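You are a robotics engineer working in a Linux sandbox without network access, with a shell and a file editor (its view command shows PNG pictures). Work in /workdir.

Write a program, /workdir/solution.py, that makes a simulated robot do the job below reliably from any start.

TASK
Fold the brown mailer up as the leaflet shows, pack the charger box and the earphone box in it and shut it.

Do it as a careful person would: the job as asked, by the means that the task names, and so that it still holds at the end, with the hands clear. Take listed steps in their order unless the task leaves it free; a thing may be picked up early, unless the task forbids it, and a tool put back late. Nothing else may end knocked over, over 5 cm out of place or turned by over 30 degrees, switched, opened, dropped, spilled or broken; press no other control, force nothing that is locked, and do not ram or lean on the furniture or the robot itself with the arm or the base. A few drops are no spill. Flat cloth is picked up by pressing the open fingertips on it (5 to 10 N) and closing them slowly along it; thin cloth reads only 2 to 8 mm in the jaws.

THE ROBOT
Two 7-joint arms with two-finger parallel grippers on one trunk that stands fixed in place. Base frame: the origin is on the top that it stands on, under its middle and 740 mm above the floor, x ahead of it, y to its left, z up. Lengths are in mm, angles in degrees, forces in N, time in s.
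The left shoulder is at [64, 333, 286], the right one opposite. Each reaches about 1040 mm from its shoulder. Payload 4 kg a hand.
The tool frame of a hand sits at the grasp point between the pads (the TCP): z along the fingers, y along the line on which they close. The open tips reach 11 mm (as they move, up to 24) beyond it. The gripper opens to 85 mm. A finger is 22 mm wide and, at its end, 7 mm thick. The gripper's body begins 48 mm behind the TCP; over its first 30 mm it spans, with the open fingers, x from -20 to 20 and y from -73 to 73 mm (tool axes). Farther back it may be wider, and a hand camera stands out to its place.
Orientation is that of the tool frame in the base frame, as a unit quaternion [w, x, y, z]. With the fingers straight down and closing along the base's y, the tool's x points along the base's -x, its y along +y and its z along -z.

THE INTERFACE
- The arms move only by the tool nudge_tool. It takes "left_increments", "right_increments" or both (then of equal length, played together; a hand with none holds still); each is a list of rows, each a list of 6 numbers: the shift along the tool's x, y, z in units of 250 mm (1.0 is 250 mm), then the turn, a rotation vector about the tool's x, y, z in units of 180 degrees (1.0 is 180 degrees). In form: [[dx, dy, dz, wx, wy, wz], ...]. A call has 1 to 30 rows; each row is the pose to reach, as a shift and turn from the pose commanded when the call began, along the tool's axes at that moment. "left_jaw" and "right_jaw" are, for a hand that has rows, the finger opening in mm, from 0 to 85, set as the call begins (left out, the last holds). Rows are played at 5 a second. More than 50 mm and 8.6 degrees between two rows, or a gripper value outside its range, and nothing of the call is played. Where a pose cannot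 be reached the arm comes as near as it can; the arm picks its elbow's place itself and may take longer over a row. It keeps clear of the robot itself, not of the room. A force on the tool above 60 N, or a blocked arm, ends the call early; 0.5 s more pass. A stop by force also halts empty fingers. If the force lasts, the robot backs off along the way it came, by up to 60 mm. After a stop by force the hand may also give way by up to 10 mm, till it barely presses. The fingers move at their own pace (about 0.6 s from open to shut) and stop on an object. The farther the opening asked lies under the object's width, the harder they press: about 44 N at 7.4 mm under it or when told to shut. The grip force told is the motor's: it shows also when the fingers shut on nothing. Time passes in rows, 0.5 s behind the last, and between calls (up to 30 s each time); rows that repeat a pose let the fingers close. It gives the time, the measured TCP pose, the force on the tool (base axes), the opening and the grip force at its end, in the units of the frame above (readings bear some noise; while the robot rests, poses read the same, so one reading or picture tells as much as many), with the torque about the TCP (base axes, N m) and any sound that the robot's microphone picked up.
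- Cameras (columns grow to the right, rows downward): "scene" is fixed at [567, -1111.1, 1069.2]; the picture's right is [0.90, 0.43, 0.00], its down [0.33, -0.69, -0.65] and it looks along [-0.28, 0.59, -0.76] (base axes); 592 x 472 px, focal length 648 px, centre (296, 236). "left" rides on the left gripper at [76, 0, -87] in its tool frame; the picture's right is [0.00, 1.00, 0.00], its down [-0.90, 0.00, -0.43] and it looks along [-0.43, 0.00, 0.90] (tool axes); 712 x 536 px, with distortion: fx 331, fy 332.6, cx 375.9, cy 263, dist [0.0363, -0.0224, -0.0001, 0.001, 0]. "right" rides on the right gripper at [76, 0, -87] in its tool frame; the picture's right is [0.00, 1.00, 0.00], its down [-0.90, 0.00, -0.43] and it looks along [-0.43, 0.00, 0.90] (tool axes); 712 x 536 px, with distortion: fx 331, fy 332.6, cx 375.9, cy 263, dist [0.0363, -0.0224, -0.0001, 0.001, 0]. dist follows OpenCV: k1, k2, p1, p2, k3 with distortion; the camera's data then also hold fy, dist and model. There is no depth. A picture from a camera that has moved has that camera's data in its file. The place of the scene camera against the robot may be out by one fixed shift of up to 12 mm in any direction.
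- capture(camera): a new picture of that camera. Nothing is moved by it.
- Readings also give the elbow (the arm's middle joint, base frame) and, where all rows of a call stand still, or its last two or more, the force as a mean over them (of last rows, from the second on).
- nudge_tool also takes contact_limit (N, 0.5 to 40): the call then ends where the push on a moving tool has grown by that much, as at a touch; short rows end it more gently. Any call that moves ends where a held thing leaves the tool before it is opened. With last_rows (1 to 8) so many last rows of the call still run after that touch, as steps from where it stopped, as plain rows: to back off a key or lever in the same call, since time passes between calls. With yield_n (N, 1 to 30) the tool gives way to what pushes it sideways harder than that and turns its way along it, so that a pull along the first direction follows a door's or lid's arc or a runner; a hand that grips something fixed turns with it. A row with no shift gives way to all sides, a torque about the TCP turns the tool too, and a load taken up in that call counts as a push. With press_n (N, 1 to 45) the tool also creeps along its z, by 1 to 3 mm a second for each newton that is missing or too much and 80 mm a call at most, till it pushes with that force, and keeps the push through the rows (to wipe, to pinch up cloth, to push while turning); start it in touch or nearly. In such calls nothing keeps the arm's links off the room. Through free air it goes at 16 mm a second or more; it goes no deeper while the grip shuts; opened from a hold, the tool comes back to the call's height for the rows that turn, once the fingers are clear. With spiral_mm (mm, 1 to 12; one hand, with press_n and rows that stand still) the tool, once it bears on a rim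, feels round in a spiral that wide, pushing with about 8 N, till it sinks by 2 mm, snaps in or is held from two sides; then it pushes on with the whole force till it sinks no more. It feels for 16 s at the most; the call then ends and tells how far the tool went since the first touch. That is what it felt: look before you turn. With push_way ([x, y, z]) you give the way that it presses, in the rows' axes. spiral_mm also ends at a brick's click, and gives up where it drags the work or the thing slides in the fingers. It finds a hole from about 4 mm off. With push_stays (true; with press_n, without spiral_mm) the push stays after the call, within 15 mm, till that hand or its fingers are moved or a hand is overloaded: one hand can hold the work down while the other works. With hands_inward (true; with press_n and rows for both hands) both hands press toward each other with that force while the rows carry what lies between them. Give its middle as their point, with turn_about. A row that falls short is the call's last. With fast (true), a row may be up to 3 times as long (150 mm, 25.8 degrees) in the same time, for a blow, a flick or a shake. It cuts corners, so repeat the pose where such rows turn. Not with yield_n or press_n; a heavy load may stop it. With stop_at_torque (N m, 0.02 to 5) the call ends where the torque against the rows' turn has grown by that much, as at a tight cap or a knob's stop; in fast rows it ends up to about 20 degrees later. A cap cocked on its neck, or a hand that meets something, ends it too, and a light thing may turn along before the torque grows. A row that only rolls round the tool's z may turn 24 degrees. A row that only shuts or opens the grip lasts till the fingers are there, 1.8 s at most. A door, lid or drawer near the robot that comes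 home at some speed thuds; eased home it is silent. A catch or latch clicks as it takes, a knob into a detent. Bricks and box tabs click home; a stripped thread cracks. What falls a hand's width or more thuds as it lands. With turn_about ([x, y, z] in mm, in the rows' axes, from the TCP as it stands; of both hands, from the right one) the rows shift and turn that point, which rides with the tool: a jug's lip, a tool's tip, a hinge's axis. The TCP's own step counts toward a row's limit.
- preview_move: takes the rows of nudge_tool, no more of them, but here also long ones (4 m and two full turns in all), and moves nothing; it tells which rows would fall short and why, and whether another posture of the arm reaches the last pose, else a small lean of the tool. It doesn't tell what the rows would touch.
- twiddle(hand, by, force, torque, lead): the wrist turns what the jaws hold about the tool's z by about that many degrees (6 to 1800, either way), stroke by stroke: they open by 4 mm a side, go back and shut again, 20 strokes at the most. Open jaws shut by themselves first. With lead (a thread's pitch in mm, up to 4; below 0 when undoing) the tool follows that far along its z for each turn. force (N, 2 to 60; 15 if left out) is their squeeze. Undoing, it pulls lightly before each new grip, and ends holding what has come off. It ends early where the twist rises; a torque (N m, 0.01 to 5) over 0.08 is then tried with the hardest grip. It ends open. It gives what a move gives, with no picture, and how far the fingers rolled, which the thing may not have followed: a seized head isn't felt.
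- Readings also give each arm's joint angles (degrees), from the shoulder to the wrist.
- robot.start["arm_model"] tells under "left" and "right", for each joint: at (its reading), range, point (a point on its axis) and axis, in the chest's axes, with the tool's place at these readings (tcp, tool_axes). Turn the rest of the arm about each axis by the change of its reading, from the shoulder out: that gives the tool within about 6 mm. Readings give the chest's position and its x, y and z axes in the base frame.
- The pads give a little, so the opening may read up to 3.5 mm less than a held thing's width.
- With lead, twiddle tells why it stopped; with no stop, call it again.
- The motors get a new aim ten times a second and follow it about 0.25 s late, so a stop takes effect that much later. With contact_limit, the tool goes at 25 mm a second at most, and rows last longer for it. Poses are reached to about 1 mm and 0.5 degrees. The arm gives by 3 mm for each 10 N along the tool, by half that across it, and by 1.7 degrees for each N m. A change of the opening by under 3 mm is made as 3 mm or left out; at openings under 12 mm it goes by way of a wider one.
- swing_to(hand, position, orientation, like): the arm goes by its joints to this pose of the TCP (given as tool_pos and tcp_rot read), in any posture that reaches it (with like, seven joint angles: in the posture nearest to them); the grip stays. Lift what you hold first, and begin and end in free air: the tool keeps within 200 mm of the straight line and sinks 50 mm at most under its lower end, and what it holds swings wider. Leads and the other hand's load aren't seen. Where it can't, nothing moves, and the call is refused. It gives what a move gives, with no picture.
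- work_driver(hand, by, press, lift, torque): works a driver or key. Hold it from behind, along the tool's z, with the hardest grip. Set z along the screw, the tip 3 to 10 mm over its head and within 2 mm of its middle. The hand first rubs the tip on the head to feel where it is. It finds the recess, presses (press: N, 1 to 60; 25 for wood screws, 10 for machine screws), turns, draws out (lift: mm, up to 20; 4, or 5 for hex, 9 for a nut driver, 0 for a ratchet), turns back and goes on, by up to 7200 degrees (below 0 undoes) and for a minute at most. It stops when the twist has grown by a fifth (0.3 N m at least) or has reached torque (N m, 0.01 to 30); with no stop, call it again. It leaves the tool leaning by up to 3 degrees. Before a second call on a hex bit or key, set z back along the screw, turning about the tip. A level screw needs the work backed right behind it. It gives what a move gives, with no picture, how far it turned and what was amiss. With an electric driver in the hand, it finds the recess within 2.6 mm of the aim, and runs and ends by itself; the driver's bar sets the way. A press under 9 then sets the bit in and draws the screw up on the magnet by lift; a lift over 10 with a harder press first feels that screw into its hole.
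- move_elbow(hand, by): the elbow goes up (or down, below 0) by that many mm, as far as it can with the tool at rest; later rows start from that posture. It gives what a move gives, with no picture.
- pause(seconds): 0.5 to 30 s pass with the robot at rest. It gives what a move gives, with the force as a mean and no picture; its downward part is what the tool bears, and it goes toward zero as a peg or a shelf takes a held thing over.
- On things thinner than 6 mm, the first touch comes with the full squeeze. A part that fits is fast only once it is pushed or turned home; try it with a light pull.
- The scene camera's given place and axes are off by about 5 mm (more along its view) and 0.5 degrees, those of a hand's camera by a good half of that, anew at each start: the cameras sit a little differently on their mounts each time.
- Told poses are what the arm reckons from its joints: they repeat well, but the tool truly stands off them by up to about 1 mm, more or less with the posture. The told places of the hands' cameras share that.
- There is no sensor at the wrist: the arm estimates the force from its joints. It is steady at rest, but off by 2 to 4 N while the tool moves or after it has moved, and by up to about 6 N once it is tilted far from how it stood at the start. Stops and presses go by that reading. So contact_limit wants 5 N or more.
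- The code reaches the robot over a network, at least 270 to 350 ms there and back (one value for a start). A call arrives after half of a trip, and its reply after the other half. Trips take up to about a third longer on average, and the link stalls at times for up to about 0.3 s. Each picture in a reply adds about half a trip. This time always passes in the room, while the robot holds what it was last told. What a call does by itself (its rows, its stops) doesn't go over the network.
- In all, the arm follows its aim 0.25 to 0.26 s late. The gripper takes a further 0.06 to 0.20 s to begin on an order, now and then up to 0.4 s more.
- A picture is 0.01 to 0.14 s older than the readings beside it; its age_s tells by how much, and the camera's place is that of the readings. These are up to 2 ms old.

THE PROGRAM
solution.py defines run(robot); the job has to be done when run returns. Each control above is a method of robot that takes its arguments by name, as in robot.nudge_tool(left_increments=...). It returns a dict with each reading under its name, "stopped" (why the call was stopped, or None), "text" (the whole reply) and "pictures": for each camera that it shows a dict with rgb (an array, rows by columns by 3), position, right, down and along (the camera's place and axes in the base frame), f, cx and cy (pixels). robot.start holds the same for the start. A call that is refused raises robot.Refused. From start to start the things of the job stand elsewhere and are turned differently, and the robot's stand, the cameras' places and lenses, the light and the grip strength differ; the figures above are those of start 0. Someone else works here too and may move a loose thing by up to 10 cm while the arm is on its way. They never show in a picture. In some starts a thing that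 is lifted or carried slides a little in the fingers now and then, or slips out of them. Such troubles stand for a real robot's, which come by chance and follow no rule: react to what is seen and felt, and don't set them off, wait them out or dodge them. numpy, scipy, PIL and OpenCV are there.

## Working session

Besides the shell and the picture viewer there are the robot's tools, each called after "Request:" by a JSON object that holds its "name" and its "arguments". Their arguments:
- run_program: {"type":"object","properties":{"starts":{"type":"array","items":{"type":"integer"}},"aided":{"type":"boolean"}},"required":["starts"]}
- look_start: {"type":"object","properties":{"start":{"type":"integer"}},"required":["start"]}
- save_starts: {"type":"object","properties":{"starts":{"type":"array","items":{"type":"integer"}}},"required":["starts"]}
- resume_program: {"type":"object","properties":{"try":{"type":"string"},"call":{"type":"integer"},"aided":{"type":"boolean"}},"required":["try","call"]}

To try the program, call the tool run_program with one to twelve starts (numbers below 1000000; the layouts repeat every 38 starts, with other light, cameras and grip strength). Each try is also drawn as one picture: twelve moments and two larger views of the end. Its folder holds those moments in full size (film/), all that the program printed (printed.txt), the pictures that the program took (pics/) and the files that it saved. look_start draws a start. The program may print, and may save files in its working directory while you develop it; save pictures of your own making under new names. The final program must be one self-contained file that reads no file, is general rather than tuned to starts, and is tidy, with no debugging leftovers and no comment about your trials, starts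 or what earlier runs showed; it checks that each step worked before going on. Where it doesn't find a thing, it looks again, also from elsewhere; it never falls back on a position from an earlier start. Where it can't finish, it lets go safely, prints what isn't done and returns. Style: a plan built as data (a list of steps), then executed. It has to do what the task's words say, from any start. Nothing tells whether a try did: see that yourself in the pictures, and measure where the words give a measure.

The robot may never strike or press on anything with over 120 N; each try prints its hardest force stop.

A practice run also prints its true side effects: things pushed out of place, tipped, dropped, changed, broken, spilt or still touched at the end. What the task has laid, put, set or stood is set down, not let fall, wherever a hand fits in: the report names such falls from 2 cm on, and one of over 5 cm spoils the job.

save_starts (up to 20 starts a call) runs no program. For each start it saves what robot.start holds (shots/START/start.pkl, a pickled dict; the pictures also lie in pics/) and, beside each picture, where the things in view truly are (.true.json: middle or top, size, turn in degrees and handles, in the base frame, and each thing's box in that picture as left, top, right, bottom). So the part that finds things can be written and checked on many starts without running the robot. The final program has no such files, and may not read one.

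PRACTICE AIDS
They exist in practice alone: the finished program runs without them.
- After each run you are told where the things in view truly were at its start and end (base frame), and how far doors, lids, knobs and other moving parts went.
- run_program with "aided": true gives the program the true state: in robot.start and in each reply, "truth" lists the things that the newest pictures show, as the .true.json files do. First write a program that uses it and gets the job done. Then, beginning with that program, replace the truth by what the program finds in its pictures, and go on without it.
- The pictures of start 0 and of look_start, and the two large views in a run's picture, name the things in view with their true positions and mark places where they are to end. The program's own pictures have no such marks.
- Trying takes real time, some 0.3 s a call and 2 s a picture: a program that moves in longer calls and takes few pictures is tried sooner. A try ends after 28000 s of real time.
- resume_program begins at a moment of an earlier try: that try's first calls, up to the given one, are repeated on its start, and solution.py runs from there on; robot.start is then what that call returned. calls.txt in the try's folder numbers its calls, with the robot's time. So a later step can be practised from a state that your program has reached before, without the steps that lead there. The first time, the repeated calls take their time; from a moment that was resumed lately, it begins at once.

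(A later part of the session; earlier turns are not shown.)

```bash
cd /workdir; for r in runs/052_* runs/051_*; do echo $r; sed -n '/== shut/,$p' $r/log.txt | sed -n '/^ work/,$p' | sed -E 's/ (Li|Lo|Lt|Rbe|Rfe|Lbe|Lfe|Ri|Ro|Rt)=[-0-9]+//g' | head -8 | cut -c1-170;  sed -n '/== shut/,$p' $r/log.txt | grep room | cut -c1-200; done
```

```text
runs/052_start172
 work
  #436 985s nudge R3 g59.9 l[0 1 0] r[-1 -1 0] M241,-200,2 y30 t0 B=89 F=90 Lw=90 Rw=92 T=43  
  #437 990s nudge R21 g60.5 l[0 2 -1] r[1 -2 2] M238,-197,2 y31 t0 B=91 F=90 Lid=53 Lw=90 Rw=92 T=115   lag[ 0.4  1.  -1.2]
  #438 994s nudge R13 g75.9 l[0 0 0] r[-13 10 44] M256,-225,2 y30 t0 B=91 F=86 Lid=59 Lw=90 Rw=92 T=100   lag[  3.3  -6.6 -16.6]
   short 17.3
  #439 995s nudge R9 g59.9 l[0 0 0] r[0 0 0] M257,-229,2 y30 t0 B=91 F=89 Lid=62 Lw=90 Rw=92 T=104 stopped in row 4 (right hand): the held thing left the tool; the comman
  #440 997s nudge R6 g59.9 l[0 0 0] r[0 0 -1] M257,-229,2 y30 t0 B=91 F=89 Lid=62 Lw=90 Rw=92 T=104  
HALT the card didn't give way
 room 26.4 right hold [50.  69.6 42.  90.  32.9 19.   0. ] way [ 40.   57.4 193.8   0.    0.    8.   60. ]
runs/052_start173
 work
  #430 1000s nudge L3 g60.1 l[-1 -2 0] r[0 0 1] M319,-199,2 y135 t0 B=89 F=90 Lid=-1 Lw=92 Rw=92 T=43  
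  #431 1005s nudge L20 g60.7 l[1 1 2] r[0 -2 1] M318,-201,2 y134 t0 B=91 F=90 Lid=53 Lw=92 Rw=92 T=115   lag[-1.5 -0.1 -1.2]
  #432 1009s nudge L13 g61.6 l[-1 2 10] r[1 0 0] M342,-181,2 y135 t0 B=90 F=89 Lid=82 Lw=92 Rw=92 T=96   lag[-0.7  2.6 -6.9]
   short 7.6
  #433 1011s nudge L1 g59.2 l[-1 1 1] r[1 0 1] M341,-181,2 y135 t0 B=91 F=89 Lid=90 Lw=92 Rw=92 T=89 stopped in row 1 (left hand): the held thing left the tool; the comma
  #434 1012s nudge L1 g60.1 l[-1 0 11] r[1 0 1] M341,-181,2 y135 t0 B=90 F=89 Lid=91 Lw=92 Rw=92 T=88   lag[-0.8  2.8 -8.4]
   short 1.4
 room 29.2 left hold [-50.   69.6  42.   90.  -32.9  19.    0. ] way [-41.5  57.4 196.6 180.   14.    8.   60. ]
runs/052_start174
 work
  #403 911s nudge R3 g61.0 l[0 1 0] r[0 0 0] M365,-318,2 y90 t0 B=89 F=90 Lid=-1 Lw=91 Rw=91 T=42  
  #404 916s nudge R20 g61.4 l[-2 0 0] r[3 0 2] M362,-318,2 y91 t0 B=91 F=90 Lid=55 Lw=91 Rw=91 T=111   lag[-2.1 -0.2 -1. ]
  #405 919s nudge R13 g58.5 l[0 0 -1] r[1 3 28] M397,-317,2 y89 t0 B=91 F=89 Lid=74 Lw=91 Rw=91 T=109   lag[  0.3  -0.2 -12. ]
   short 11.3
  #406 921s nudge R2 g62.9 l[0 0 -1] r[1 0 21] M397,-317,2 y89 t0 B=90 F=89 Lid=91 Lw=91 Rw=91 T=88   lag[-4.5  0.4 -9.9]
   short -2.6
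  #407 930s pause  l[0 0 -1] r[0 0 21] M397,-317,2 y89 t0 B=90 F=89 Lid=91 Lw=91 Rw=91 T=88  
 room 24.9 right hold [50.  68.4 42.  90.  19.  32.9  0. ] way [ 41.5  57.4 196.6   0.  -14.    8.   60. ]
runs/052_start176
 work
  #415 988s nudge R3 g61.2 l[0 1 -1] r[-1 0 0] M361,-318,2 y90 t0 B=89 F=89 Lid=-1 Lw=91 Rw=90 T=43  
  #416 993s nudge R21 g61.5 l[-1 2 0] r[2 -1 2] M357,-318,2 y91 t0 B=91 F=89 Lid=55 Lw=91 Rw=90 T=109   lag[-2.7  0.7 -0.8]
  #417 997s nudge R13 g60.4 l[1 1 -1] r[0 0 6] M389,-317,2 y89 t0 B=91 F=89 Lid=90 Lw=91 Rw=90 T=89   lag[ 0.1  1.  -1. ]
   short 1.2
  #418 998s nudge R1 g60.4 l[1 1 -1] r[-1 -2 7] M389,-317,2 y89 t0 B=91 F=89 Lid=91 Lw=91 Rw=90 T=88   lag[-0.8  0.9 -1.4]
   short 0.5
  #419 1007s pause  l[1 1 -1] r[0 -1 7] M389,-317,2 y89 t0 B=91 F=89 Lid=91 Lw=91 Rw=90 T=88  
 room 24.8 right hold [50.  68.4 42.  90.  19.  32.9  0. ] way [ 41.5  57.4 196.6   0.  -14.    8.   60. ]
runs/052_start177
 work
  #485 1221s nudge R3 g60.1 l[0 4 -3] r[0 0 -3] M202,3,2 y15 t0 B=89 F=90 Lid=-1 Lw=90 Rw=91 T=39   right hand out of reach, approached as far as the arm can: row 1 (row 
  #486 1223s nudge R2 g60.1 l[0 4 -3] r[0 0 -3] M202,3,2 y15 t0 B=89 F=90 Lid=-1 Lw=90 Rw=91 T=39   lag[-0.6 -0.6  1.2]
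  #487 1228s nudge R20 g61.2 l[0 6 -2] r[0 -2 0] M201,8,2 y15 t0 B=91 F=90 Lid=55 Lw=90 Rw=91 T=115   lag[-1.3  0.3  0.5]
  #488 1231s nudge R13 g60.5 l[0 4 -3] r[0 -1 0] M209,-23,2 y15 t0 B=91 F=89 Lid=78 Lw=90 Rw=91 T=99 stopped in row 12 (right hand): the held thing left the tool; the com
  #489 1232s nudge R2 g60.5 l[0 4 -3] r[0 0 2] M209,-23,2 y15 t0 B=90 F=89 Lid=90 Lw=90 Rw=91 T=88   lag[-0.1 -1.1 -1.4]
   short 1.0
  #490 1233s nudge R1 g60.5 l[0 4 -3] r[0 0 4] M209,-23,2 y15 t0 B=90 F=89 Lid=91 Lw=90 Rw=91 T=88   lag[-0.1 -1.1 -2.1]
 room 27.3 right hold [50.  69.6 42.  90.  32.9 19.   0. ] way [ 40.   57.4 193.8   0.    0.    8.   60. ]
runs/052_start178
 work
  #422 999s nudge R3 g60.0 l[0 2 -2] r[0 2 2] M278,-322,2 y15 t0 B=89 F=90 Lid=-1 Lw=92 Rw=91 T=44  
  #423 1004s nudge R21 g60.8 l[0 3 -2] r[0 0 3] M277,-320,2 y16 t0 B=91 F=90 Lid=52 Lw=92 Rw=91 T=115   lag[-0.4  1.2 -1.6]
  #424 1008s nudge R13 g69.6 l[0 0 -3] r[0 1 0] M287,-351,2 y15 t0 B=90 F=89 Lid=91 Lw=92 Rw=91 T=88  
   short 0.1
  #425 1017s pause  l[0 0 -3] r[0 0 3] M287,-349,2 y15 t0 B=90 F=89 Lid=91 Lw=92 Rw=91 T=88  
  #426 1019s nudge R7 g60.0 l[0 0 -3] r[0 2 1] M287,-349,2 y15 t0 B=90 F=89 Lid=91 Lw=92 Rw=91 T=88  
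  #427 1020s nudge R4 g0.0 l[0 0 -3] r[0 1 0] M287,-349,2 y15 t0 B=90 F=89 Lid=91 Lw=92 Rw=91 T=88  
 room 26.8 right hold [50.  69.6 42.  90.  32.9 19.   0. ] way [ 40.   57.4 193.8   0.    0.    8.   60. ]
 room 14.0 right hold [50.  69.6 42.  90.  32.9 19.   0. ] way [ 40.  -24.  104.6   0.    0.   -3.   60. ]
runs/052_start179
 work
  #438 1007s nudge L3 g60.4 l[-2 0 2] r[-1 0 -2] M318,-240,2 y135 t0 B=89 F=90 Lw=91 Rw=89 T=43  
  #439 1012s nudge L20 g61.2 l[1 3 5] r[-2 -2 -1] M316,-242,2 y134 t0 B=91 F=90 Lid=54 Lw=91 Rw=89 T=112   lag[-2.  -1.6 -1.6]
  #440 1016s nudge L13 g68.0 l[-9 5 33] r[0 0 -2] M341,-220,2 y136 t0 B=91 F=90 Lid=58 Lw=91 Rw=89 T=104   lag[  2.4   5.6 -22.7]
   short 23.4
  #441 1017s nudge L9 g58.5 l[1 0 1] r[0 0 -2] M338,-211,2 y137 t0 B=91 F=90 Lid=54 Lw=91 Rw=89 T=101 stopped in row 3 (left hand): the held thing left the tool; the comm
  #442 1020s nudge L7 g61.2 l[-2 0 3] r[0 0 -2] M329,-215,2 y136 t0 B=91 F=90 Lid=31 Lw=91 Rw=89 T=60   lag[-0.3  0.   1.5]
HALT the card didn't give way
 room 18.1 left hold [-50.   68.4  42.   90.  -19.   32.9   0. ] way [-41.5  57.4 196.6 180.   14.    8.   60. ]
 room 23.9 left hold [  0.   72.9  42.  135.  -32.9  19.    0. ] way [ -1.5 -30.5 120.3 180.   14.    3.6  60. ]
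 room 28.5 left hold [-50.   69.7  42.  135.  -19.   32.9   0. ] way [-41.5 -19.9 140.2 180.   14.    8.   60. ]
 room 17.0 left hold [ 50.   69.6  42.   90.  -32.9  19.    0. ] way [ 38.5 -19.9 140.2 180.   14.    8.   60. ]
runs/052_start180
 work
  #457 1074s nudge L3 g59.9 l[-2 0 2] r[0 2 1] M241,200,2 y-45 t0 B=89 F=90 Lw=89 Rw=90 T=43  
  #458 1079s nudge L20 g61.2 l[-2 -3 2] r[2 3 2] M243,202,2 y-44 t0 B=91 F=90 Lid=52 Lw=89 Rw=90 T=116   lag[-0.8  1.4 -1.7]
  #459 1083s nudge L13 g62.8 l[-3 -2 11] r[0 2 1] M220,178,2 y-45 t0 B=90 F=89 Lid=85 Lw=89 Rw=90 T=93   lag[-1.8  1.6 -4.9]
   short 4.7
  #460 1084s nudge L1 g59.9 l[0 0 4] r[-1 2 1] M220,178,2 y-45 t0 B=90 F=89 Lid=91 Lw=89 Rw=90 T=88 stopped in row 1 (left hand): the held thing left the tool; the comman
  #461 1085s nudge L1 g61.9 l[0 -1 16] r[-1 2 1] M220,178,2 y-45 t0 B=90 F=89 Lid=91 Lw=89 Rw=90 T=88   lag[-1.6  1.8 -4.9]
   short -0.0
 room 26.3 left hold [50.  69.6 42.  90.  32.9 19.   0. ] way [ 40.   57.4 193.8   0.    0.    8.   60. ]
runs/052_start182
 work
  #434 1037s nudge R3 g60.1 l[1 1 3] r[0 -1 0] M240,-120,2 y15 t0 B=89 F=89 Lw=89 Rw=90 T=42  
  #435 1042s nudge R20 g60.3 l[1 4 3] r[1 -3 1] M238,-117,2 y15 t0 B=91 F=89 Lid=55 Lw=89 Rw=90 T=117  
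  #436 1046s nudge R13 g61.9 l[2 1 3] r[2 -4 12] M248,-148,2 y14 t1 B=89 F=89 Lid=87 Lw=89 Rw=90 T=91   lag[ 0.2 -1.3 -4.2]
   short 4.4
  #437 1047s nudge R1 g60.8 l[2 1 3] r[0 1 14] M248,-148,2 y14 t0 B=90 F=89 Lid=91 Lw=89 Rw=90 T=88   lag[ 0.3 -1.5 -5. ]
   short 0.8
  #438 1048s nudge R1 g60.8 l[2 1 3] r[0 1 14] M248,-148,2 y14 t0 B=90 F=89 Lid=91 Lw=89 Rw=90 T=88   lag[ 0.3 -1.4 -5.8]
 room 27.1 right hold [50.  69.6 42.  90.  32.9 19.   0. ] way [ 40.   57.4 193.8   0.    0.    8.   60. ]
runs/052_start183
 work
  #429 1072s nudge R3 g60.1 l[2 1 0] r[0 0 1] M239,-118,2 y16 t0 B=89 F=90 Lw=90 Rw=92 T=44  
  #430 1077s nudge R21 g60.8 l[0 3 1] r[0 -3 5] M238,-114,2 y17 t0 B=91 F=90 Lid=54 Lw=90 Rw=92 T=114   lag[-0.8  1.1 -1.2]
  #431 1081s nudge R13 g60.1 l[1 0 0] r[1 1 5] M248,-145,2 y15 t0 B=90 F=89 Lid=90 Lw=90 Rw=92 T=89   lag[-1.9 -0.4 -1.3]
   short 1.1
  #432 1082s nudge R1 g60.5 l[1 0 0] r[1 1 7] M248,-145,2 y15 t0 B=90 F=89 Lid=91 Lw=90 Rw=92 T=88   lag[-1.9 -0.3 -2.1]
   short 0.8
  #433 1083s nudge R1 g60.8 l[1 1 0] r[0 1 10] M248,-145,2 y15 t0 B=90 F=89 Lid=91 Lw=90 Rw=92 T=88   lag[-1.7 -0.4 -2.8]
 room 27.1 right hold [50.  69.6 42.  90.  32.9 19.   0. ] way [ 40.   57.4 193.8   0.    0.    8.   60. ]
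runs/051_start153
runs/051_start155
runs/051_start160
 work
  #428 1004s nudge L3 g61.1 l[0 -2 1] r[1 -2 0] M237,-120,2 y150 t0 B=89 F=90 Lid=-1 Lw=89 T=43  
  #429 1008s nudge L20 g61.6 l[1 3 3] r[0 -4 0] M235,-124,2 y150 t0 B=91 F=90 Lid=54 Lw=89 T=114  
  #430 1012s nudge L13 g60.8 l[0 1 8] r[1 -1 0] M253,-97,2 y151 t0 B=90 F=89 Lid=85 Lw=89 T=93   lag[-0.3  1.6 -4.7]
   short 5.3
  #431 1013s nudge L1 g60.0 l[-1 1 12] r[1 -2 0] M253,-97,2 y151 t0 B=90 F=89 Lid=91 Lw=89 T=88   lag[-0.1  2.  -6.4]
   short 1.7
  #432 1014s nudge L1 g60.5 l[-2 2 15] r[1 -1 0] M253,-97,2 y151 t0 B=90 F=89 Lid=91 Lw=89 T=88   lag[-0.   2.2 -7.8]
 room 25.2 left hold [-50.   69.6  42.  270.  -32.9  19.    0. ] way [-41.5  57.4 196.6 180.   14.    8.   60. ]
runs/051_start161
 work
  #585 1376s nudge R3 g61.2 l[-1 0 2] r[2 1 0] M277,-317,2 y74 t0 B=88 F=90 Lid=1 Lw=89 Rw=83 T=27  
  #586 1382s nudge R21 g65.2 l[-1 0 3] r[-8 2 29] M274,-317,2 y75 t0 B=91 F=90 Lid=36 Lw=87 Rw=87 T=116   lag[ 6.3 -1.7 -8.5]
  #587 1386s nudge R13 g72.8 l[-1 0 3] r[-5 0 35] M322,-331,2 y74 t0 B=91 F=90 Lid=58 Lw=65 Rw=88 T=125   lag[  4.8  -0.5 -12. ]
   short 12.0
  #588 1387s nudge R2 g84.7 l[0 0 3] r[-5 -1 33] M322,-331,2 y74 t0 B=91 F=90 Lid=64 Lw=72 Rw=88 T=119   lag[  6.   -0.9 -11.3]
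   short -0.5
  #589 1403s pause  l[0 0 3] r[-4 -1 32] M322,-331,2 y74 t0 B=91 F=90 Lid=64 Lw=72 Rw=88 T=119  
 room 9.9 right hold [50.  67.2 42.   0.  19.  32.9  0. ] way [ 40.   57.4 193.8 180.    0.    8.   60. ]
 room -9.4 right hold [50.  70.  42.   0.  32.9 19.   0. ] way [ 38.5  -5.4 151.9   0.   14.    8.   60. ]
HALT there is no room for the hands
 room 23.9 right hold [50.  69.6 42.  90.  32.9 19.   0. ] way [ 40.   18.6 175.    0.    0.    8.   60. ]
 room 9.7 right hold [50.  69.6 42.  90.  32.9 19.   0. ] way [ 40.   -7.9 144.2   0.    0.    8.   60. ]
runs/051_start166
 work
  #440 1050s nudge R3 g60.1 l[0 0 -2] r[2 4 2] M240,-202,2 y29 t0 B=89 F=90 Lw=90 Rw=91 T=44  
  #441 1055s nudge R21 g61.1 l[0 1 -2] r[1 0 3] M238,-200,2 y29 t0 B=91 F=90 Lid=55 Lw=90 Rw=91 T=117   lag[-0.3  2.3 -0.1]
  #442 1059s nudge R13 g65.1 l[0 0 -2] r[0 -2 21] M255,-229,2 y29 t0 B=90 F=90 Lid=79 Lw=90 Rw=91 T=102   lag[ 0.8 -0.7 -6.4]
   short 6.1
  #443 1060s nudge R1 g71.2 l[0 0 -2] r[-1 3 19] M256,-229,2 y29 t0 B=91 F=89 Lid=83 Lw=90 Rw=91 T=96   lag[ 1.4 -1.9 -5.9]
   short -0.5
  #444 1076s pause  l[0 0 -2] r[-1 0 20] M256,-229,2 y29 t0 B=91 F=89 Lid=83 Lw=90 Rw=91 T=95  
 room 26.5 right hold [50.  69.6 42.  90.  32.9 19.   0. ] way [ 40.   57.4 193.8   0.    0.    8.   60. ]
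runs/051_start167
 work
  #404 965s nudge R3 g61.2 l[-2 0 -2] r[0 -1 0] M358,-317,2 y90 t0 B=89 F=89 Lid=-1 Lw=90 Rw=92 T=42  
  #405 970s nudge R20 g61.9 l[-3 0 -1] r[2 -1 1] M355,-318,2 y90 t0 B=91 F=89 Lid=55 Lw=90 Rw=91 T=112   lag[-1.8  1.  -0.9]
  #406 974s nudge R13 g60.0 l[-1 -1 -3] r[-2 -1 5] M389,-317,2 y88 t0 B=90 F=89 Lid=90 Lw=90 Rw=91 T=88   lag[-0.   2.  -1.6]
   short 2.0
  #407 975s nudge R1 g60.4 l[-1 -1 -2] r[-3 -1 8] M389,-317,2 y88 t0 B=90 F=89 Lid=91 Lw=90 Rw=91 T=88   lag[-0.   2.  -2.9]
   short 1.4
  #408 976s nudge R1 g60.8 l[-1 -1 -2] r[-3 0 11] M389,-317,2 y88 t0 B=90 F=89 Lid=91 Lw=90 Rw=91 T=88   lag[-0.   1.9 -3.9]
 room 24.7 right hold [50.  68.4 42.  90.  19.  32.9  0. ] way [ 41.5  57.4 196.6   0.  -14.    8.   60. ]
runs/051_start168
 work
  #393 925s nudge R3 g60.8 l[-3 2 0] r[0 0 0] M320,281,2 y60 t0 B=89 F=89 Lid=-1 Rw=91 T=43  
  #394 930s nudge R20 g60.0 l[-4 3 0] r[2 -2 4] M317,282,2 y60 t0 B=91 F=89 Lid=53 Rw=91 T=115   lag[-1.2  1.5 -1.1]
  #395 934s nudge R13 g61.2 l[-3 3 0] r[2 -1 10] M349,267,2 y59 t0 B=90 F=89 Lid=82 Rw=91 T=96   lag[-2.7  0.1 -6.9]
   short 6.9
  #396 936s nudge R1 g60.0 l[-3 2 0] r[0 0 3] M349,267,2 y59 t0 B=90 F=89 Lid=91 Rw=91 T=88 stopped in row 1 (right hand): the held thing left the tool; the commanded pos
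  #397 937s nudge R1 g60.8 l[-3 3 0] r[1 -1 10] M349,267,2 y59 t0 B=90 F=89 Lid=91 Rw=91 T=88   lag[-2.3 -0.3 -7.4]
   short 0.5
 room 19.6 right hold [ 50.   69.6  42.  270.   32.9  19.    0. ] way [ 41.5  57.4 196.6   0.  -14.    8.   60. ]
runs/051_start169
 work
  #435 1043s nudge R3 g60.0 l[-3 1 0] r[0 1 -1] M240,-201,2 y30 t0 B=89 F=89 Lid=-1 Lw=91 Rw=92 T=43  
  #436 1048s nudge R21 g60.9 l[-3 3 0] r[1 -2 3] M238,-199,2 y31 t0 B=91 F=89 Lid=53 Lw=91 Rw=92 T=116   lag[-1.5  1.5 -1. ]
  #437 1051s nudge R13 g60.0 l[-3 0 0] r[1 -1 3] M256,-227,2 y30 t0 B=90 F=89 Lid=89 Lw=91 Rw=92 T=90   lag[-2.2 -0.  -3.4]
   short 3.4
  #438 1052s nudge R1 g60.9 l[-3 0 0] r[0 0 10] M256,-227,2 y30 t0 B=90 F=89 Lid=91 Lw=91 Rw=92 T=88   lag[-2.6  0.4 -4. ]
   short 0.5
  #439 1068s pause  l[-3 0 0] r[0 0 10] M256,-227,2 y30 t0 B=90 F=89 Lid=91 Lw=91 Rw=92 T=88  
 room 26.5 right hold [50.  69.6 42.  90.  32.9 19.   0. ] way [ 40.   57.4 193.8   0.    0.    8.   60. ]
runs/051_start170
 work
  #385 884s nudge R3 g61.0 l[2 2 0] r[-1 0 0] M362,-318,2 y89 t0 B=89 F=89 Lid=-1 Lw=90 Rw=90 T=41  
  #386 890s nudge R20 g60.7 l[1 4 -1] r[2 -1 5] M358,-319,2 y90 t0 B=91 F=89 Lid=54 Lw=90 Rw=90 T=111   lag[-2.7  0.4 -1.8]
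  #387 893s nudge R13 g60.3 l[3 2 -1] r[-2 0 1] M391,-318,2 y88 t0 B=91 F=88 Lid=76 Lw=90 Rw=90 T=100 stopped in row 12 (right hand): the held thing left the tool; the co
  #388 894s nudge R2 g60.3 l[3 2 -1] r[0 0 4] M391,-318,2 y88 t0 B=90 F=89 Lid=90 Lw=90 Rw=90 T=89   lag[-0.1  0.  -1.9]
   short 1.3
  #389 895s nudge R1 g60.3 l[3 2 -1] r[0 1 5] M391,-318,2 y88 t0 B=90 F=89 Lid=91 Lw=90 Rw=90 T=88   lag[-0.7  0.  -2.4]
   short 0.5
 room 24.8 right hold [50.  68.4 42.  90.  19.  32.9  0. ] way [ 41.5  57.4 196.6 180.  -14.    8.   60. ]
runs/051_start171
```

```bash
cd /workdir; sed -n 1,110p src/p2_world.py; cat dev/x0.py; cat dev/x3.py; cat dev/mk.sh; cat dev/na.py; cat dev/h.py
```

```text
# ---------------------------------------------------------------- the things
# The mailer's own frame: u to the right, v toward the lid, from the middle of its floor.

@dataclass
class Panel:
    parent: str
    hinge: np.ndarray       # a point of its crease on the flat blank
    outward: float          # heading from the crease to its free end
    outline: np.ndarray

    def __post_init__(self):
        self.hinge = np.array([*self.hinge, CARD / 2])
        self.outline = np.array([(u, v, CARD / 2) for u, v in self.outline], float)
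        self.sides = ConvexHull(self.outline[:, :2]).equations

    def gap(self, points):
        """Distance from points, given on the flat blank, to the panel."""
        aside = (points[..., :2] @ self.sides[:, :2].T + self.sides[:, 2]).max(-1)
        return np.hypot(np.maximum(aside, 0), points[..., 2] - CARD / 2) - CARD / 2


def mirrored(half):
    return half + [(-u, v) for u, v in reversed(half)]


def blank():
    """The panels of the flat blank, parents first."""
    panels = {
        "floor": Panel("", (0, 0), 0, mirrored([(98.3, -56.5), (98.3, 56.5)])),
        "front wall": Panel("floor", (0, -56.5), -90, mirrored(
            [(0, -109), (7, -112), (10, -119), (95, -119), (95, -56.5)])),
        "back wall": Panel("floor", (0, 56.5), 90, mirrored([(95, 56.5), (95, 119.4)])),
        "lid": Panel("back wall", (0, 119.4), 90, mirrored([(86.9, 119.4), (86.9, 228.9)])),
        "flap": Panel("lid", (0, 228.9), 90, mirrored(
            [(84, 228.9), (84, 268), (79, 280), (67, 285)]))}
    ear = [(95, 59), (145, 59), (145, 102), (123, 117), (95, 117)]
    for side, s in SIDES.items():
        def add(name, parent, hinge, outline):
            panels[f"{side} {name}"] = Panel(parent, (s * hinge, 0), 90 - 90 * s,
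                                             [(s * u, v) for u, v in outline])
        add("front ear", "front wall", 95, [(u, -v) for u, v in ear])
        add("back ear", "back wall", 95, ear)
        add("wing", "lid", 86.9, [(86.9, 121), (100, 124.4), (117, 136.4), (132, 154.4),
                                  (143, 171.4), (143, 203), (86.9, 222)])
        add("outer wall", "floor", 98.3, [(98.3, -57), (161.3, -57), (161.3, 57), (98.3, 57)])
        add("wall top", f"{side} outer wall", 161.3,
            [(161.3, -54), (168.2, -54), (168.2, 54), (161.3, 54)])
        add("inner wall", f"{side} wall top", 168.2,
            [(168.2, -53), (230, -51), (230, 51), (168.2, 53)])
    return panels


CARD = 3.0
SIDES = {"left": -1, "right": 1}
PANELS = blank()
FLAT = {name: 0.0 for name in PANELS}
BOXES = {"charger box": np.array([98.0, 52.0, 20.0]), "earphone box": np.array([78.0, 50.0, 18.0])}
TRAY = np.array([98.3, 56.5, 63.0])          # half sizes and height
TABLE = np.array([700.0, 375.0])            # half sizes; the wall runs along its +y edge
LEAFLET = np.array([210.0, 96.5, 265.0])    # half sizes and height; it faces -y
LEAFLET_RAKE = 30.0                         # its board leans back by this much


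def panel_frames(folds):
    """For each panel, the rotation and shift that take it from the flat blank to its place."""
    frames = {"": (np.eye(3), np.zeros(3))}
    for name, panel in PANELS.items():
        axis = np.array([sin(panel.outward), -cos(panel.outward), 0.0])
        turn = cv2.Rodrigues(axis * np.radians(folds[name]))[0]
        matrix, shift = frames[panel.parent]
        frames[name] = matrix @ turn, matrix @ (panel.hinge - turn @ panel.hinge) + shift
    return frames


def outlines(folds):
    frames = panel_frames(folds)
    return {name: panel.outline @ frames[name][0].T + frames[name][1]
            for name, panel in PANELS.items()}


def card_gap(points, folds, names=PANELS):
    """The distance from points, given in the mailer's frame, to those panels."""
    frames = panel_frames(folds)
    return np.min([PANELS[name].gap((points - frames[name][1]) @ frames[name][0])
                   for name in names], 0)


def hand_gap(balls, folds, names=PANELS):
    """The gap from a hand's balls, given in the mailer's frame, to those panels."""
    return (card_gap(balls, folds, names) - RADII[:IN_HAND]).min(-1)


def behind_card(points, eye, folds):
    """Which points the card hides from an eye; all is given in the mailer's frame."""
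    hidden = np.zeros(np.broadcast(points, eye).shape[:-1], bool)
    for name, (matrix, shift) in list(panel_frames(folds).items())[1:]:
        p, e = ((q - shift) @ matrix - CARD / 2 * UP for q in (points, eye))
        crosses = p[..., 2] * e[..., 2] < 0
        share = p[..., 2] / np.where(crosses, p[..., 2] - e[..., 2], 1)
        sides = PANELS[name].sides
        through = (p + share[..., None] * (e - p))[..., :2]
        hidden |= crosses & ((through @ sides[:, :2].T + sides[:, 2]).max(-1) < 1.5)
    return hidden


def card_points(folds):
    """Points all round the panels' edges."""
    points = []

# ---- experiment base: resume with the scene of an earlier run
def resumed(robot,name,state,holder=None,hold=None,upto=None):
    global SPY,JOB
    SPY=Spy(robot); J=JOB=Job(SPY); d='/workdir/runs/'+name
    S=_pk.load(open(f'{d}/state_{state}.pkl','rb')); J.scene.__dict__.update(S['scene']); J.eyes.flaws.update(S['flaws']); J.eyes.greys=S['greys']
    J.held,J.anchor=S['held'],S['anchor']
    J.costs={k:np.float64(v) for k,v in _pk.load(open(d+'/costs.pkl','rb')).items()}
    if holder:
        J.held=holder,np.array(hold,float); J.anchor=unwound(holder,J.at(J.held[1]))
    for h in HANDS:
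        if J.arms.gap(h)<12: J.arms.told[h][JAW]=0
    steps=make_plan(Scene(**{**S['scene'],'folds':FLAT})) if upto is None else None
    return J,S
def fine(J,hand,keys,step=12,every=2):
    path=J.arms.path(hand,J.at(keys),step)
    for k in range(0,len(path),every):
        J.arms.play({hand:path[k:k+every]}); state(J,hand)
def state(J,hand):
    T=truth_now(); p=to_local(T['mailer'],J.arms.measured(hand)[:3]); f=turned(J.arms.force(hand),-T['mailer'][2])
    log('      tip',p,'f',f,round(J.arms.force(hand)[2],1),' '.join('%s=%.0f'%(SHORT[n],x) for n,x in T['folds'].items() if SHORT[n] in ('Ro','Rt','Ri','B','F','Rbe','Rfe')))
def run(robot):
    J,S=resumed(robot,'049_start119',246,None,None,1)
    A=J.arms; hand='left'
    [SPY.capture(camera=c) for c in ('left','right','scene')]; SPY.pause(seconds=0.5)
    log('seen',J.scene.mailer,'true',truth_now()['mailer'])
    J.scene.mailer=truth_now()['mailer']
    R=Roller(1,-90,14)
    def show(t):
        T=truth_now(); log('   ',t,'tip',to_local(T['mailer'],A.measured(hand)[:3]),' '.join('%s=%.1f'%(SHORT[n],T['folds'][n]) for n in ('back wall','lid','right wing','right outer wall','right wall top','right inner wall')))
    P=lambda u,v: J.at(pose(u,v,128,-90,28,0))
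    show('start')
    A.move(hand,[P(205,20),P(205,110),P(150,140),P(120,126)],28)
    for v in (74,71,68,65):
        A.move(hand,P(120,v),14); show('pushed %d'%v)
        A.move(hand,P(120,90),20); show('off')
    A.wait(8); show('+8')
    A.move(hand,[P(175,90),P(175,25),P(120,25)],26)
    for v in (44,47,50,53):
        A.move(hand,P(120,v),14); show('back %d'%v)
        A.move(hand,P(120,30),20); show('off')
    A.wait(8); show('+8')
    A.move(hand,[P(175,25),P(175,100),P(120,100)],26)
    A.move(hand,P(120,67),14); A.move(hand,[P(120,85),P(205,90),P(205,20)],26); show('set')
    for jaw,depth in ((6,-8),(3,-12)):
        A.move(hand,J.at(R.astride((189,98,35,53))),12)
        A.move(hand,J.at(R.astride((151,43,35,53),(128,48,30,53),(112,48,22,53),(102,46,12,53),(101,25,0,53),(101,16,0,53),(101,16,0,38),(101,16,0,24))),11); show('24')
        k=with_jaw(R.shut((95.5,16,0)),jaw)
        A.move(hand,J.at(k)); show('squeezed')
        for z in (-4,depth,depth-4):
            A.move(hand,J.at(shifted(k,z=z)),4); show('down %d'%z)
        A.move(hand,J.at(R.astride((110,9,0,30),(110,82,0,30))),16); show('open')
        if truth_now()['folds']['right outer wall']>80: break
        A.move(hand,J.at(R.astride((120,110,10,30))),16)
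    top=R.shut((94,80,0),(94,69,0))
    A.move(hand,J.at(top),6); J.press(hand,34); show('pressed'); A.move(hand,J.at(drawn_back(top[-1],50)),20); show('end')
#!/bin/bash
cd /workdir; cat src/p1_robot.py src/p2_world.py src/p3_steps.py src/p4_planner.py $(ls src/p5_*.py 2>/dev/null) src/p6_job.py dev/log.py "$@" > solution.py; python3 -m py_compile solution.py
ASSIST=False

# ---- dev harness: logs vision against truth, substitutes truth where ASSIST says so
import pickle as _pk, traceback as _tb
ASSIST=globals().get('ASSIST',True)
REC={'caps':{},'calls':[]}
TN={'flap':'tuck flap','left wing':'left lid wing','right wing':'right lid wing'}
SHORT={n:SH.get(TN.get(n,n),n) for n in PANELS}
KNOWN={}
def truth_now():
    for x in SPY.truth or []: KNOWN[x['name']]=x
    if not SPY.truth: return None
    fresh={x['name'] for x in SPY.truth}
    m=KNOWN['brown mailer']
    return dict(mailer=np.array([*m['centre'][:2],m['yaw']],float),folds={n:KNOWN.get('brown mailer '+TN.get(n,n),{}).get('now',0.0) for n in PANELS},
        fresh={n for n in PANELS if ('brown mailer '+TN.get(n,n)).replace(' floor','') in fresh}|(fresh&set(BOXES)),
        boxes={n:np.array([*KNOWN[n]['centre'][:2],KNOWN[n]['yaw'],KNOWN[n]['centre'][2],KNOWN[n]['tilt']],float) for n in BOXES if n in KNOWN})
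def wrapm(cls,name,f):
    old=getattr(cls,name); setattr(cls,name,lambda self,*a,**k:f(old,self,*a,**k))
def _views(old,E,reply):
    vs=old(E,reply)
    for v in vs:
        v.id=(SPY.n,v.camera); REC['caps'][v.id]=dict(reading={k:x for k,x in E.arms.reading.items() if k not in('pictures','truth')},truth=truth_now()); REC['greys']=E.greys
    return vs
wrapm(Eyes,'views_of',_views)
def _rec(J,kind,views,**k):
    REC['calls'].append(dict(kind=kind,step=getattr(J,'now',''),views=[v.id for v in views],scene=_pk.loads(_pk.dumps(J.scene.__dict__)),flaws=dict(J.eyes.flaws),truth=truth_now(),**k)); REC['greys']=J.eyes.greys
    _pk.dump(REC,open('rec.pkl','wb'))
def _see(old,J,views,*a,**k):
    _rec(J,'see',views,args=a,kw=k); t=_time.process_time(); sc=J.scene
    try: fit=old(J,views,*a,**k)
    except Halt: raise
    except Exception:
        if not ASSIST: raise
        log(_tb.format_exc()); fit=None
    T=truth_now(); head='   see %s %.1fs %s'%([v.id[0] for v in views],_time.process_time()-t,fit and '%.2f n%d lead%d'%(fit.share(),len(fit.met),min(fit.lead,99)))
    if T is None:
        log(head,sc.mailer,' '.join('%s=%d'%(SHORT[n],x) for n,x in sc.folds.items() if abs(x)>3)); return fit
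    e=sc.mailer-T['mailer']; e[2]=wrap(e[2]); bad={n:(sc.folds[n],T['folds'][n]) for n in T['fresh']&set(PANELS) if abs(sc.folds[n]-T['folds'][n])>5}
    log(head,'err',e,' '.join('%s %d/%d'%(SHORT[n],*x) for n,x in bad.items()))
    if ASSIST:
        if fit is None or norm(e[:2])>4 or abs(e[2])>3: log('   SUBST place'); sc.mailer=sc.mailer-e
        sc.folds={**sc.folds,**{n:x[1] for n,x in bad.items()}}
        if fit is None: fit=Fit(np.r_[sc.mailer,list(sc.folds.values())],np.zeros(30),np.ones(99),99)
    return fit
wrapm(Watch,'see_mailer',_see)
_find_box=find_box
def find_box(views,name,centre,reach,allowed,rise=0.0):
    _rec(JOB,'box',views,name=name,centre=centre,reach=reach,rise=rise)
    p=_find_box(views,name,centre,reach,allowed); T=truth_now()
    if T and name in T['boxes']:
        b=T['boxes'][name]; e=None if p is None else np.r_[p[:2]-b[:2],wrap(2*(p[2]-b[2]))/2]
        log('   found',name,p,'err',e,'z,tilt',b[3:],'in mailer',to_local(T['mailer'],b[:3]*[1,1,0])[:2])
        there=name in T['fresh'] and norm(b[:2]-centre[:2])<reach and allowed(b[None,:3])[0]
        if ASSIST and there and (e is None or norm(e[:2])>4 or abs(e[2])>5): log('   SUBST box'); p=b[:3].copy()
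    else: log('   found',name,p,None if p is None or not rise else to_local(JOB.scene.mailer,p*[1,1,0]))
    return p
_find_packed=find_packed
def find_packed(views,name,mailer,others):
    _rec(JOB,'packed',views,name=name); T=truth_now()
    if T and name in T['boxes']: log('   truly',to_local(T['mailer'],T['boxes'][name][:3]*[1,1,0])[:2],T['boxes'][name][3:])
    return _find_packed(views,name,mailer,others)
def _carry(old,J,goal):
    g,views=old(J,goal); T=truth_now(); hand,name=J.carried[:2]; _rec(J,'held',views,hand=hand,name=name,grip=g,pose=J.arms.measured(hand))
    if T and name in T['boxes']:
        ax,og=Held(name,J.arms.measured(hand)).frame(g); b=T['boxes'][name]; log('   held err',og+ax[2]*BOXES[name][2]/2-b[[0,1,3]],'tilt',b[4])
    return g,views
wrapm(Job,'carry',_carry)
def _co(old,J,step,later):
    J.now=step.name; _pk.dump(dict(scene=J.scene.__dict__,flaws=J.eyes.flaws,greys=J.eyes.greys,held=J.held,anchor=J.anchor,told=J.arms.told,steps=[s.name for s in (step,*later)]),open('state_%d.pkl'%SPY.n,'wb'))
    if not hasattr(J,'dumped'): J.dumped=1; _pk.dump({k:np.float32(v) for k,v in J.costs.items()},open('costs.pkl','wb'))
    log('   at call',SPY.n); old(J,step,later)
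wrapm(Job,'carry_out',_co)
def _vf(old,J,h,*a):
    p=old(J,h,*a); log('   view',h,p); return p
wrapm(Watch,'view_from',_vf)
def _init(old,J,r):
    global JOB; JOB=J; old(J,r)
wrapm(Job,'__init__',_init)
_run=run
def run(robot):
    global SPY; SPY=Spy(robot)
    try: _run(SPY)
    except Exception: log(_tb.format_exc()); print(_tb.format_exc()[-600:])
    log('END',truth_now())
```

```bash
cd /workdir; cat src/p1_robot.py; ls runs/052_start172 runs/052_start172/film; ls runs/052_start172/pics | tail -12
```

```text
"""Fold the brown mailer, pack the charger box and the earphone box, and shut it.

Lengths are in mm and angles in degrees.  A hand's pose is seven numbers: the place of the
closed fingertips (x, y, z), the heading of the tool's x axis, the lean of the tool's body
away from the vertical (toward x, toward y) and the opening of the jaws.
"""
import itertools
import re
from contextlib import suppress
from dataclasses import dataclass, field, replace
from functools import partial

import cv2
import numpy as np
from scipy.sparse import coo_matrix
from scipy.sparse.csgraph import dijkstra
from scipy.spatial import ConvexHull, KDTree
from scipy.spatial.transform import Rotation

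# ---------------------------------------------------------------- geometry

X, Y, Z, YAW, LEAN_X, LEAN_Y, JAW = range(7)
UP = np.array([0.0, 0.0, 1.0])


def sin(angle):
    return np.sin(np.radians(angle))


def cos(angle):
    return np.cos(np.radians(angle))


def heading(x, y):
    return np.degrees(np.arctan2(y, x))


def wrap(angle):
    return (angle + 180.0) % 360.0 - 180.0


def norm(vectors):
    return np.sqrt(np.einsum("...i,...i", vectors, vectors))


def stack(*parts):
    return np.stack(np.broadcast_arrays(*parts), -1).astype(float)


def turned(xy, angle):
    c, s = cos(angle), sin(angle)
    return stack(c * xy[..., 0] - s * xy[..., 1], s * xy[..., 0] + c * xy[..., 1])


def to_base(place, points):
    """Points given in the frame of a place on the table (x, y, heading), in the base frame."""
    xy = turned(points, place[..., 2]) + place[..., :2]
    return stack(xy[..., 0], xy[..., 1], points[..., 2])


def to_local(place, points):
    xy = turned(points[..., :2] - place[..., :2], -place[..., 2])
    return stack(xy[..., 0], xy[..., 1], points[..., 2])


def pose(x, y, z, yaw, lean=0.0, toward=0.0, jaw=0.0):
    return stack(x, y, z, yaw, lean * cos(toward), lean * sin(toward), jaw)


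def placed(place, poses):
    """Hand poses given in the frame of a place, in the base frame."""
    tip = to_base(place, poses[..., :3])
    lean = turned(poses[..., LEAN_X:JAW], place[..., 2])
    return stack(tip[..., 0], tip[..., 1], tip[..., 2], poses[..., YAW] + place[..., 2],
                 lean[..., 0], lean[..., 1], poses[..., JAW])


def shifted(poses, x=0.0, y=0.0, z=0.0):
    return poses + stack(x, y, z, 0, 0, 0, 0)


def with_jaw(poses, jaw):
    poses = poses.copy()
    poses[..., JAW] = jaw
    return poses


def hand_axes(poses):
    """The tool's x axis, its side and its way from the fingertips to the wrist, as rows."""
    lean = np.hypot(poses[..., LEAN_X], poses[..., LEAN_Y])
    toward = heading(poses[..., LEAN_X], poses[..., LEAN_Y])
    up = stack(sin(lean) * cos(toward), sin(lean) * sin(toward), cos(lean))
    ahead = stack(cos(toward) * cos(lean), sin(toward) * cos(lean), -sin(lean))
    aside = stack(-sin(toward), cos(toward), 0.0)
    c, s = cos(poses[..., YAW] - toward)[..., None], sin(poses[..., YAW] - toward)[..., None]
    return np.stack([c * ahead + s * aside, c * aside - s * ahead, up], -2)


def tool_frame(hand_pose):
    """The TCP and the rotation matrix of the tool frame."""
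    x, side, up = hand_axes(hand_pose)
    return hand_pose[:3] + TIP * up, np.stack([x, -side, -up], 1)


def pose_of(tcp, quaternion, jaw):
    matrix = Rotation.from_quat(np.roll(quaternion, -1)).as_matrix()
    up = -matrix[:, 2]
    lean, toward = np.degrees(np.arccos(min(up[2], 1.0))), heading(up[0], up[1])
    unturned = hand_axes(pose(0, 0, 0, 0, lean, toward))
    yaw = heading(matrix[:, 0] @ unturned[0], matrix[:, 0] @ unturned[1])
    return pose(*(np.asarray(tcp) - TIP * up), yaw, lean, toward, jaw)


def box_gap(points, low, high):
    """Signed distance from points to an axis-aligned box."""
    out = np.maximum(low - points, points - high)
    return norm(np.maximum(out, 0.0)) + np.minimum(out.max(-1), 0.0)


def rod_gap(points, start, end):
    along = end - start
    share = np.clip((points - start) @ along / (along @ along), 0.0, 1.0)
    return norm(points - start - share[..., None] * along)


# ---------------------------------------------------------------- the robot's body

HANDS = ("left", "right")
OTHER = {"left": "right", "right": "left"}
SIGN = {"left": 1.0, "right": -1.0}
SHOULDER = {hand: np.array([60.0, 330.0 * SIGN[hand], 286.0]) for hand in HANDS}
UPPER_ARM, FOREARM, HAND_LENGTH = 421.0, 314.0, 335.0
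TIP = 24.0                                  # from the TCP to the closed fingertips

# Balls that cover a hand: x, side, height, radius, sideways shift for each mm of opening.
HAND_BALLS = np.array(
    [(0, s * y, h, r, s * k) for s in (1, -1) for y, h, r, k in (
        (1, 13, 13, 0.53), (4, 34, 14, 0.5), (22, 60, 18, 0.3), (41, 86, 20, 0.1),
        (22, 108, 24, 0.05))]
    + [(80, 0, 122, 23, 0), (52, 0, 140, 18, 0), (58, 22, 175, 25, 0), (58, -22, 175, 25, 0),
       (-42, 0, 124, 22, 0), (0, 0, 148, 42, 0), (0, 0, 192, 42, 0), (0, 0, 238, 42, 0),
       (0, 0, 286, 45, 0), (0, 0, 335, 50, 0)], float)
FOREARM_SHARES = np.array([0.25, 0.5, 0.75, 1.0])
UPPER_ARM_SHARES = np.array([0.2, 0.4, 0.6, 0.8])
RADII = np.r_[HAND_BALLS[:, 3], 46, 46, 48, 58, 60, 60, 60, 54]
IN_HAND = len(HAND_BALLS)
ELBOW = IN_HAND + len(FOREARM_SHARES) - 1

# Rods that cover what stands still: start, end, radius.
STAND = [(np.array(a, float), np.array(b, float), r) for a, b, r in (
    ((60, 330, 0), (60, 330, 290), 52), ((60, -330, 0), (60, -330, 290), 52),
    ((0, 0, 0), (0, 0, 50), 48), ((-70, 0, 95), (42, 0, 95), 32),
    ((-10, 0, 90), (-125, 0, 620), 24), ((-90, 0, 680), (-60, 0, 690), 80))]


def hand_balls(poses, axes=None):
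    axes = hand_axes(poses) if axes is None else axes
    spread = HAND_BALLS[:, 1] + HAND_BALLS[:, 4] * poses[..., JAW, None]
    return poses[..., None, :3] + stack(HAND_BALLS[:, 0], spread, HAND_BALLS[:, 2]) @ axes


def posture(hand, poses):
    """With the elbow up: the arm's balls, its room to the joints' limits, its last joint."""
    axes = hand_axes(poses)
    up = axes[..., 2, :]
    wrist = poses[..., :3] + HAND_LENGTH * up
    span = wrist - SHOULDER[hand]
    length = norm(span)
    way = heading(span[..., 0], span[..., 1])
    out = np.hypot(span[..., 0], span[..., 1])
    bend = (UPPER_ARM ** 2 + length ** 2 - FOREARM ** 2) / (2 * UPPER_ARM * length)
    rise = heading(out, span[..., 2]) + np.degrees(np.arccos(np.clip(bend, -1, 1)))
    elbow = SHOULDER[hand] + UPPER_ARM * stack(cos(rise) * cos(way), cos(rise) * sin(way),
                                               sin(rise))
    forearm = (wrist - elbow) / norm(wrist - elbow)[..., None]
    across = stack(-sin(way), cos(way), 0.0)
    tilt = -(up * forearm).sum(-1)
    joint6 = np.degrees(np.arccos(np.clip(tilt, -1, 1)))
    joint5 = heading(-(up * np.cross(across, forearm)).sum(-1), -(up * across).sum(-1))
    joint7 = heading((axes[..., 0, :] * forearm).sum(-1), (axes[..., 1, :] * forearm).sum(-1))
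    room = np.min([length - 250, 728 - length, out - 110, 2 * (114 - joint6), 3 * (joint6 - 6),
                   115 - np.abs(joint5), 1.5 * (170 - np.abs(joint7)), 3 * (150 - np.abs(way))], 0)
    balls = np.concatenate([
        hand_balls(poses, axes),
        wrist[..., None, :] + FOREARM_SHARES[:, None] * (elbow - wrist)[..., None, :],
        elbow[..., None, :] + UPPER_ARM_SHARES[:, None] * (SHOULDER[hand] - elbow)[..., None, :]],
        -2)
    return balls, room, joint7


def stand_gap(balls):
    """The gap from an arm's hand and forearm to the arms' bases and the mast."""
    moving = slice(0, IN_HAND + len(FOREARM_SHARES))
    return np.min([(rod_gap(balls[..., moving, :], a, b) - RADII[moving]).min(-1) - r
                   for a, b, r in STAND], 0)


def mutual_gap(one, other):
    square = ((one ** 2).sum(-1)[..., :, None] + (other ** 2).sum(-1)[..., None, :]
              - 2 * one @ np.swapaxes(other, -1, -2))
    gaps = np.sqrt(np.maximum(square, 0.0))
    return (gaps - RADII[:one.shape[-2], None] - RADII[:other.shape[-2]]).min((-1, -2))


def way_from_base(hand, poses):
    wrist = poses[..., :3] + HAND_LENGTH * hand_axes(poses)[..., 2, :] - SHOULDER[hand]
    return heading(wrist[..., 0], wrist[..., 1])


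def unwound(hand, hand_pose, twist=None):
    """The same pose, its heading counted so that the wrist's dead angle is never crossed."""
    hand_pose = hand_pose.copy()
    twist = posture(hand, hand_pose)[2] if twist is None else twist
    near = way_from_base(hand, hand_pose) - twist
    hand_pose[YAW] = near + wrap(hand_pose[YAW] - near)
    return hand_pose


ROW_STEP, ROW_TURN = 44.0, 7.3              # the most that one row may shift and turn


def steps_between(start, end, step, turn):
    change = end - start
    return int(np.ceil(max(norm(change[:3]) / step, norm(change[LEAN_X:JAW]) / turn,
                           norm(change[YAW:JAW]) / turn, 1e-6)))


def dense(keys, step=ROW_STEP, turn=ROW_TURN):
    """Poses along straight lines through the keys, without the first key."""
    path = []
    for start, end in zip(keys, keys[1:]):
        count = steps_between(start, end, step, turn)
        path += [start + (end - start) * (k + 1) / count for k in range(count)]


class Halt(Exception):
    """The step at hand can't go on."""


class Arms:
    """Plays hand poses on the robot and keeps track of what each hand was last told."""

    def __init__(self, robot):
        self.robot = robot
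        self.reading = robot.start
        self.told = {hand: self.measured(hand) for hand in HANDS}
        for hand in HANDS:
            self.told[hand][JAW] = min(self.told[hand][JAW], 85.0)

    def measured(self, hand):
        found = pose_of(self.reading[hand + "_tool_pos"], self.reading[hand + "_tcp_rot"],
                        self.gap(hand))
        return unwound(hand, found, SIGN[hand] * self.reading[hand + "_joint angles"][6])

    def gap(self, hand):
        return self.reading[hand + "_finger_gap"]

    def force(self, hand):
        return np.array(self.reading[hand + "_contact_force"])

    def lag(self, hand):
        """How far the fingertips are kept from where they were told to be."""
        return (self.told[hand] - self.measured(hand))[:3]

    def settle(self, hand):
        """In free air, count from where the hand truly is."""
        self.told[hand][:JAW] = self.measured(hand)[:JAW]

    def take(self, reply):
        self.reading = reply

    def rows(self, hand, path):
        tcp, matrix = tool_frame(self.told[hand])
        frames = [tool_frame(p) for p in path]
        return [np.r_[(p - tcp) @ matrix / 250,
                      Rotation.from_matrix(matrix.T @ m).as_rotvec() / np.pi].tolist()
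                for p, m in frames]

    def play(self, paths, excuses=4, **options):
        """Play dense paths, one a hand.  Returns why they were stopped, or None.

        Excused are a row that falls a little short and parted fingers that part from the card.
        """
        count = max(len(path) for path in paths.values())
        paths = {hand: path[np.minimum(np.arange(count), len(path) - 1)]
                 for hand, path in paths.items()}
        start = 0
        while start < count:
            end = min(start + 30, count)
            for hand, path in paths.items():
                same = ((path[start:end, JAW] == path[start, JAW])
                        & (np.abs(path[start:end, YAW] - path[start, YAW]) < 140))
                end = start + (len(same) if same.all() else int(same.argmin()))
            call = dict(options)
            for hand, path in paths.items():
                call[hand + "_increments"] = self.rows(hand, path[start:end])
                if path[start, JAW] != self.told[hand][JAW]:
                    call[hand + "_jaw"] = float(path[start, JAW])
            self.take(self.robot.nudge_tool(**call))
            stopped = self.reading["stopped"]
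            short = re.search(r"(\w+) hand out of reach[^:]*: row (\d+)", self.reading["text"])
            for hand, path in paths.items():
                self.told[hand] = path[end - 1].copy()
                if stopped or short:
                    self.settle(hand)
            if "force" in (stopped or ""):
                for hand in HANDS:
                    self.settle(hand)
            brushed = re.search(r"row (\d+) \((\w+) hand\): the held thing left", stopped or "")
            if brushed and self.told[brushed[2]][JAW] > 0 and excuses:
                return self.play_on(paths, start + int(brushed[1]) - 1, excuses, options)
            if stopped:
                return stopped
            if short:
                row = start + int(short[2])
                missed = max(norm((self.told[hand] - paths[hand][row - 1])[:3]) for hand in paths)
                if missed > 12 or row < count and not excuses:
                    return f"the {short[1]} hand couldn't reach that far"
                return self.play_on(paths, row, excuses, options) if row < count else None
            start = end
        return None

    def play_on(self, paths, row, excuses, options):
        rest = {hand: self.path(hand, path[row:]) for hand, path in paths.items()}
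        return self.play(rest, excuses - 1, **options)

    def path(self, hand, keys, step=ROW_STEP, turn=ROW_TURN):
        """A dense path from the hand's pose through the keys; the jaws change at once."""
        path, last = [], self.told[hand]
        for key in np.reshape(keys, (-1, 7)):
            key = unwound(hand, key)
            path.append(with_jaw(dense([last, key], step, turn), key[JAW]))
            last = key
        return np.concatenate(path)

    def move(self, hand, keys, step=ROW_STEP, turn=ROW_TURN, **options):
        return self.play({hand: self.path(hand, keys, step, turn)}, **options)

    def shift(self, hand, by, step):
        return self.move(hand, shifted(self.told[hand], *by), step)

    def set_jaws(self, hand, opening):
        return self.move(hand, with_jaw(self.told[hand], opening))

    def push(self, hand, keys, way, force, **options):
        """Go through the keys while pushing that way with that force."""
        way = tool_frame(self.told[hand])[1].T @ way
        stopped = self.move(hand, keys, press_n=force, push_way=way.tolist(), **options)
        self.settle(hand)
        return stopped

    def raise_elbow(self, hand):
        """Keep the arm in the posture that the plans count on."""
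        joints = np.array(self.reading[hand + "_joint angles"])
        if abs(joints[2]) > 35 and abs(joints[1]) < 18:
            # With the upper arm upright, the first joint takes over what the third has turned.
            joints[:3] = joints[0] - joints[2], joints[1] * cos(joints[2]), 0
            with suppress(self.robot.Refused):
                self.take(self.robot.swing_to(
                    hand=hand, position=self.reading[hand + "_tool_pos"],
                    orientation=self.reading[hand + "_tcp_rot"], like=joints.tolist()))
        if norm(posture(hand, self.told[hand])[0][ELBOW] - self.reading[hand + "_elbow"]) > 70:
            self.take(self.robot.move_elbow(hand=hand, by=200))
        self.settle(hand)

    def wait(self, seconds):
        self.take(self.robot.pause(seconds=seconds))
runs/052_start172:
calls.txt
costs.pkl
film
film.png
log.txt
pics
printed.txt
rec.pkl
solution.py
state_115.pkl
state_138.pkl
state_161.pkl
state_182.pkl
state_19.pkl
state_193.pkl
state_231.pkl
state_256.pkl
state_273.pkl
state_284.pkl
state_308.pkl
state_331.pkl
state_343.pkl
state_359.pkl
state_380.pkl
state_420.pkl
state_77.pkl

runs/052_start172/film:
00_0s.png
01_94s.png
02_162s.png
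03_283s.png
04_458s.png
05_597s.png
06_652s.png
07_760s.png
08_861s.png
09_933s.png
10_968s.png
11_1017s.png
467_scene.json
467_scene.png
468_left.json
468_left.png
469_right.json
469_right.png
477_scene.json
477_scene.png
478_right.json
478_right.png
480_right.json
480_right.png
```

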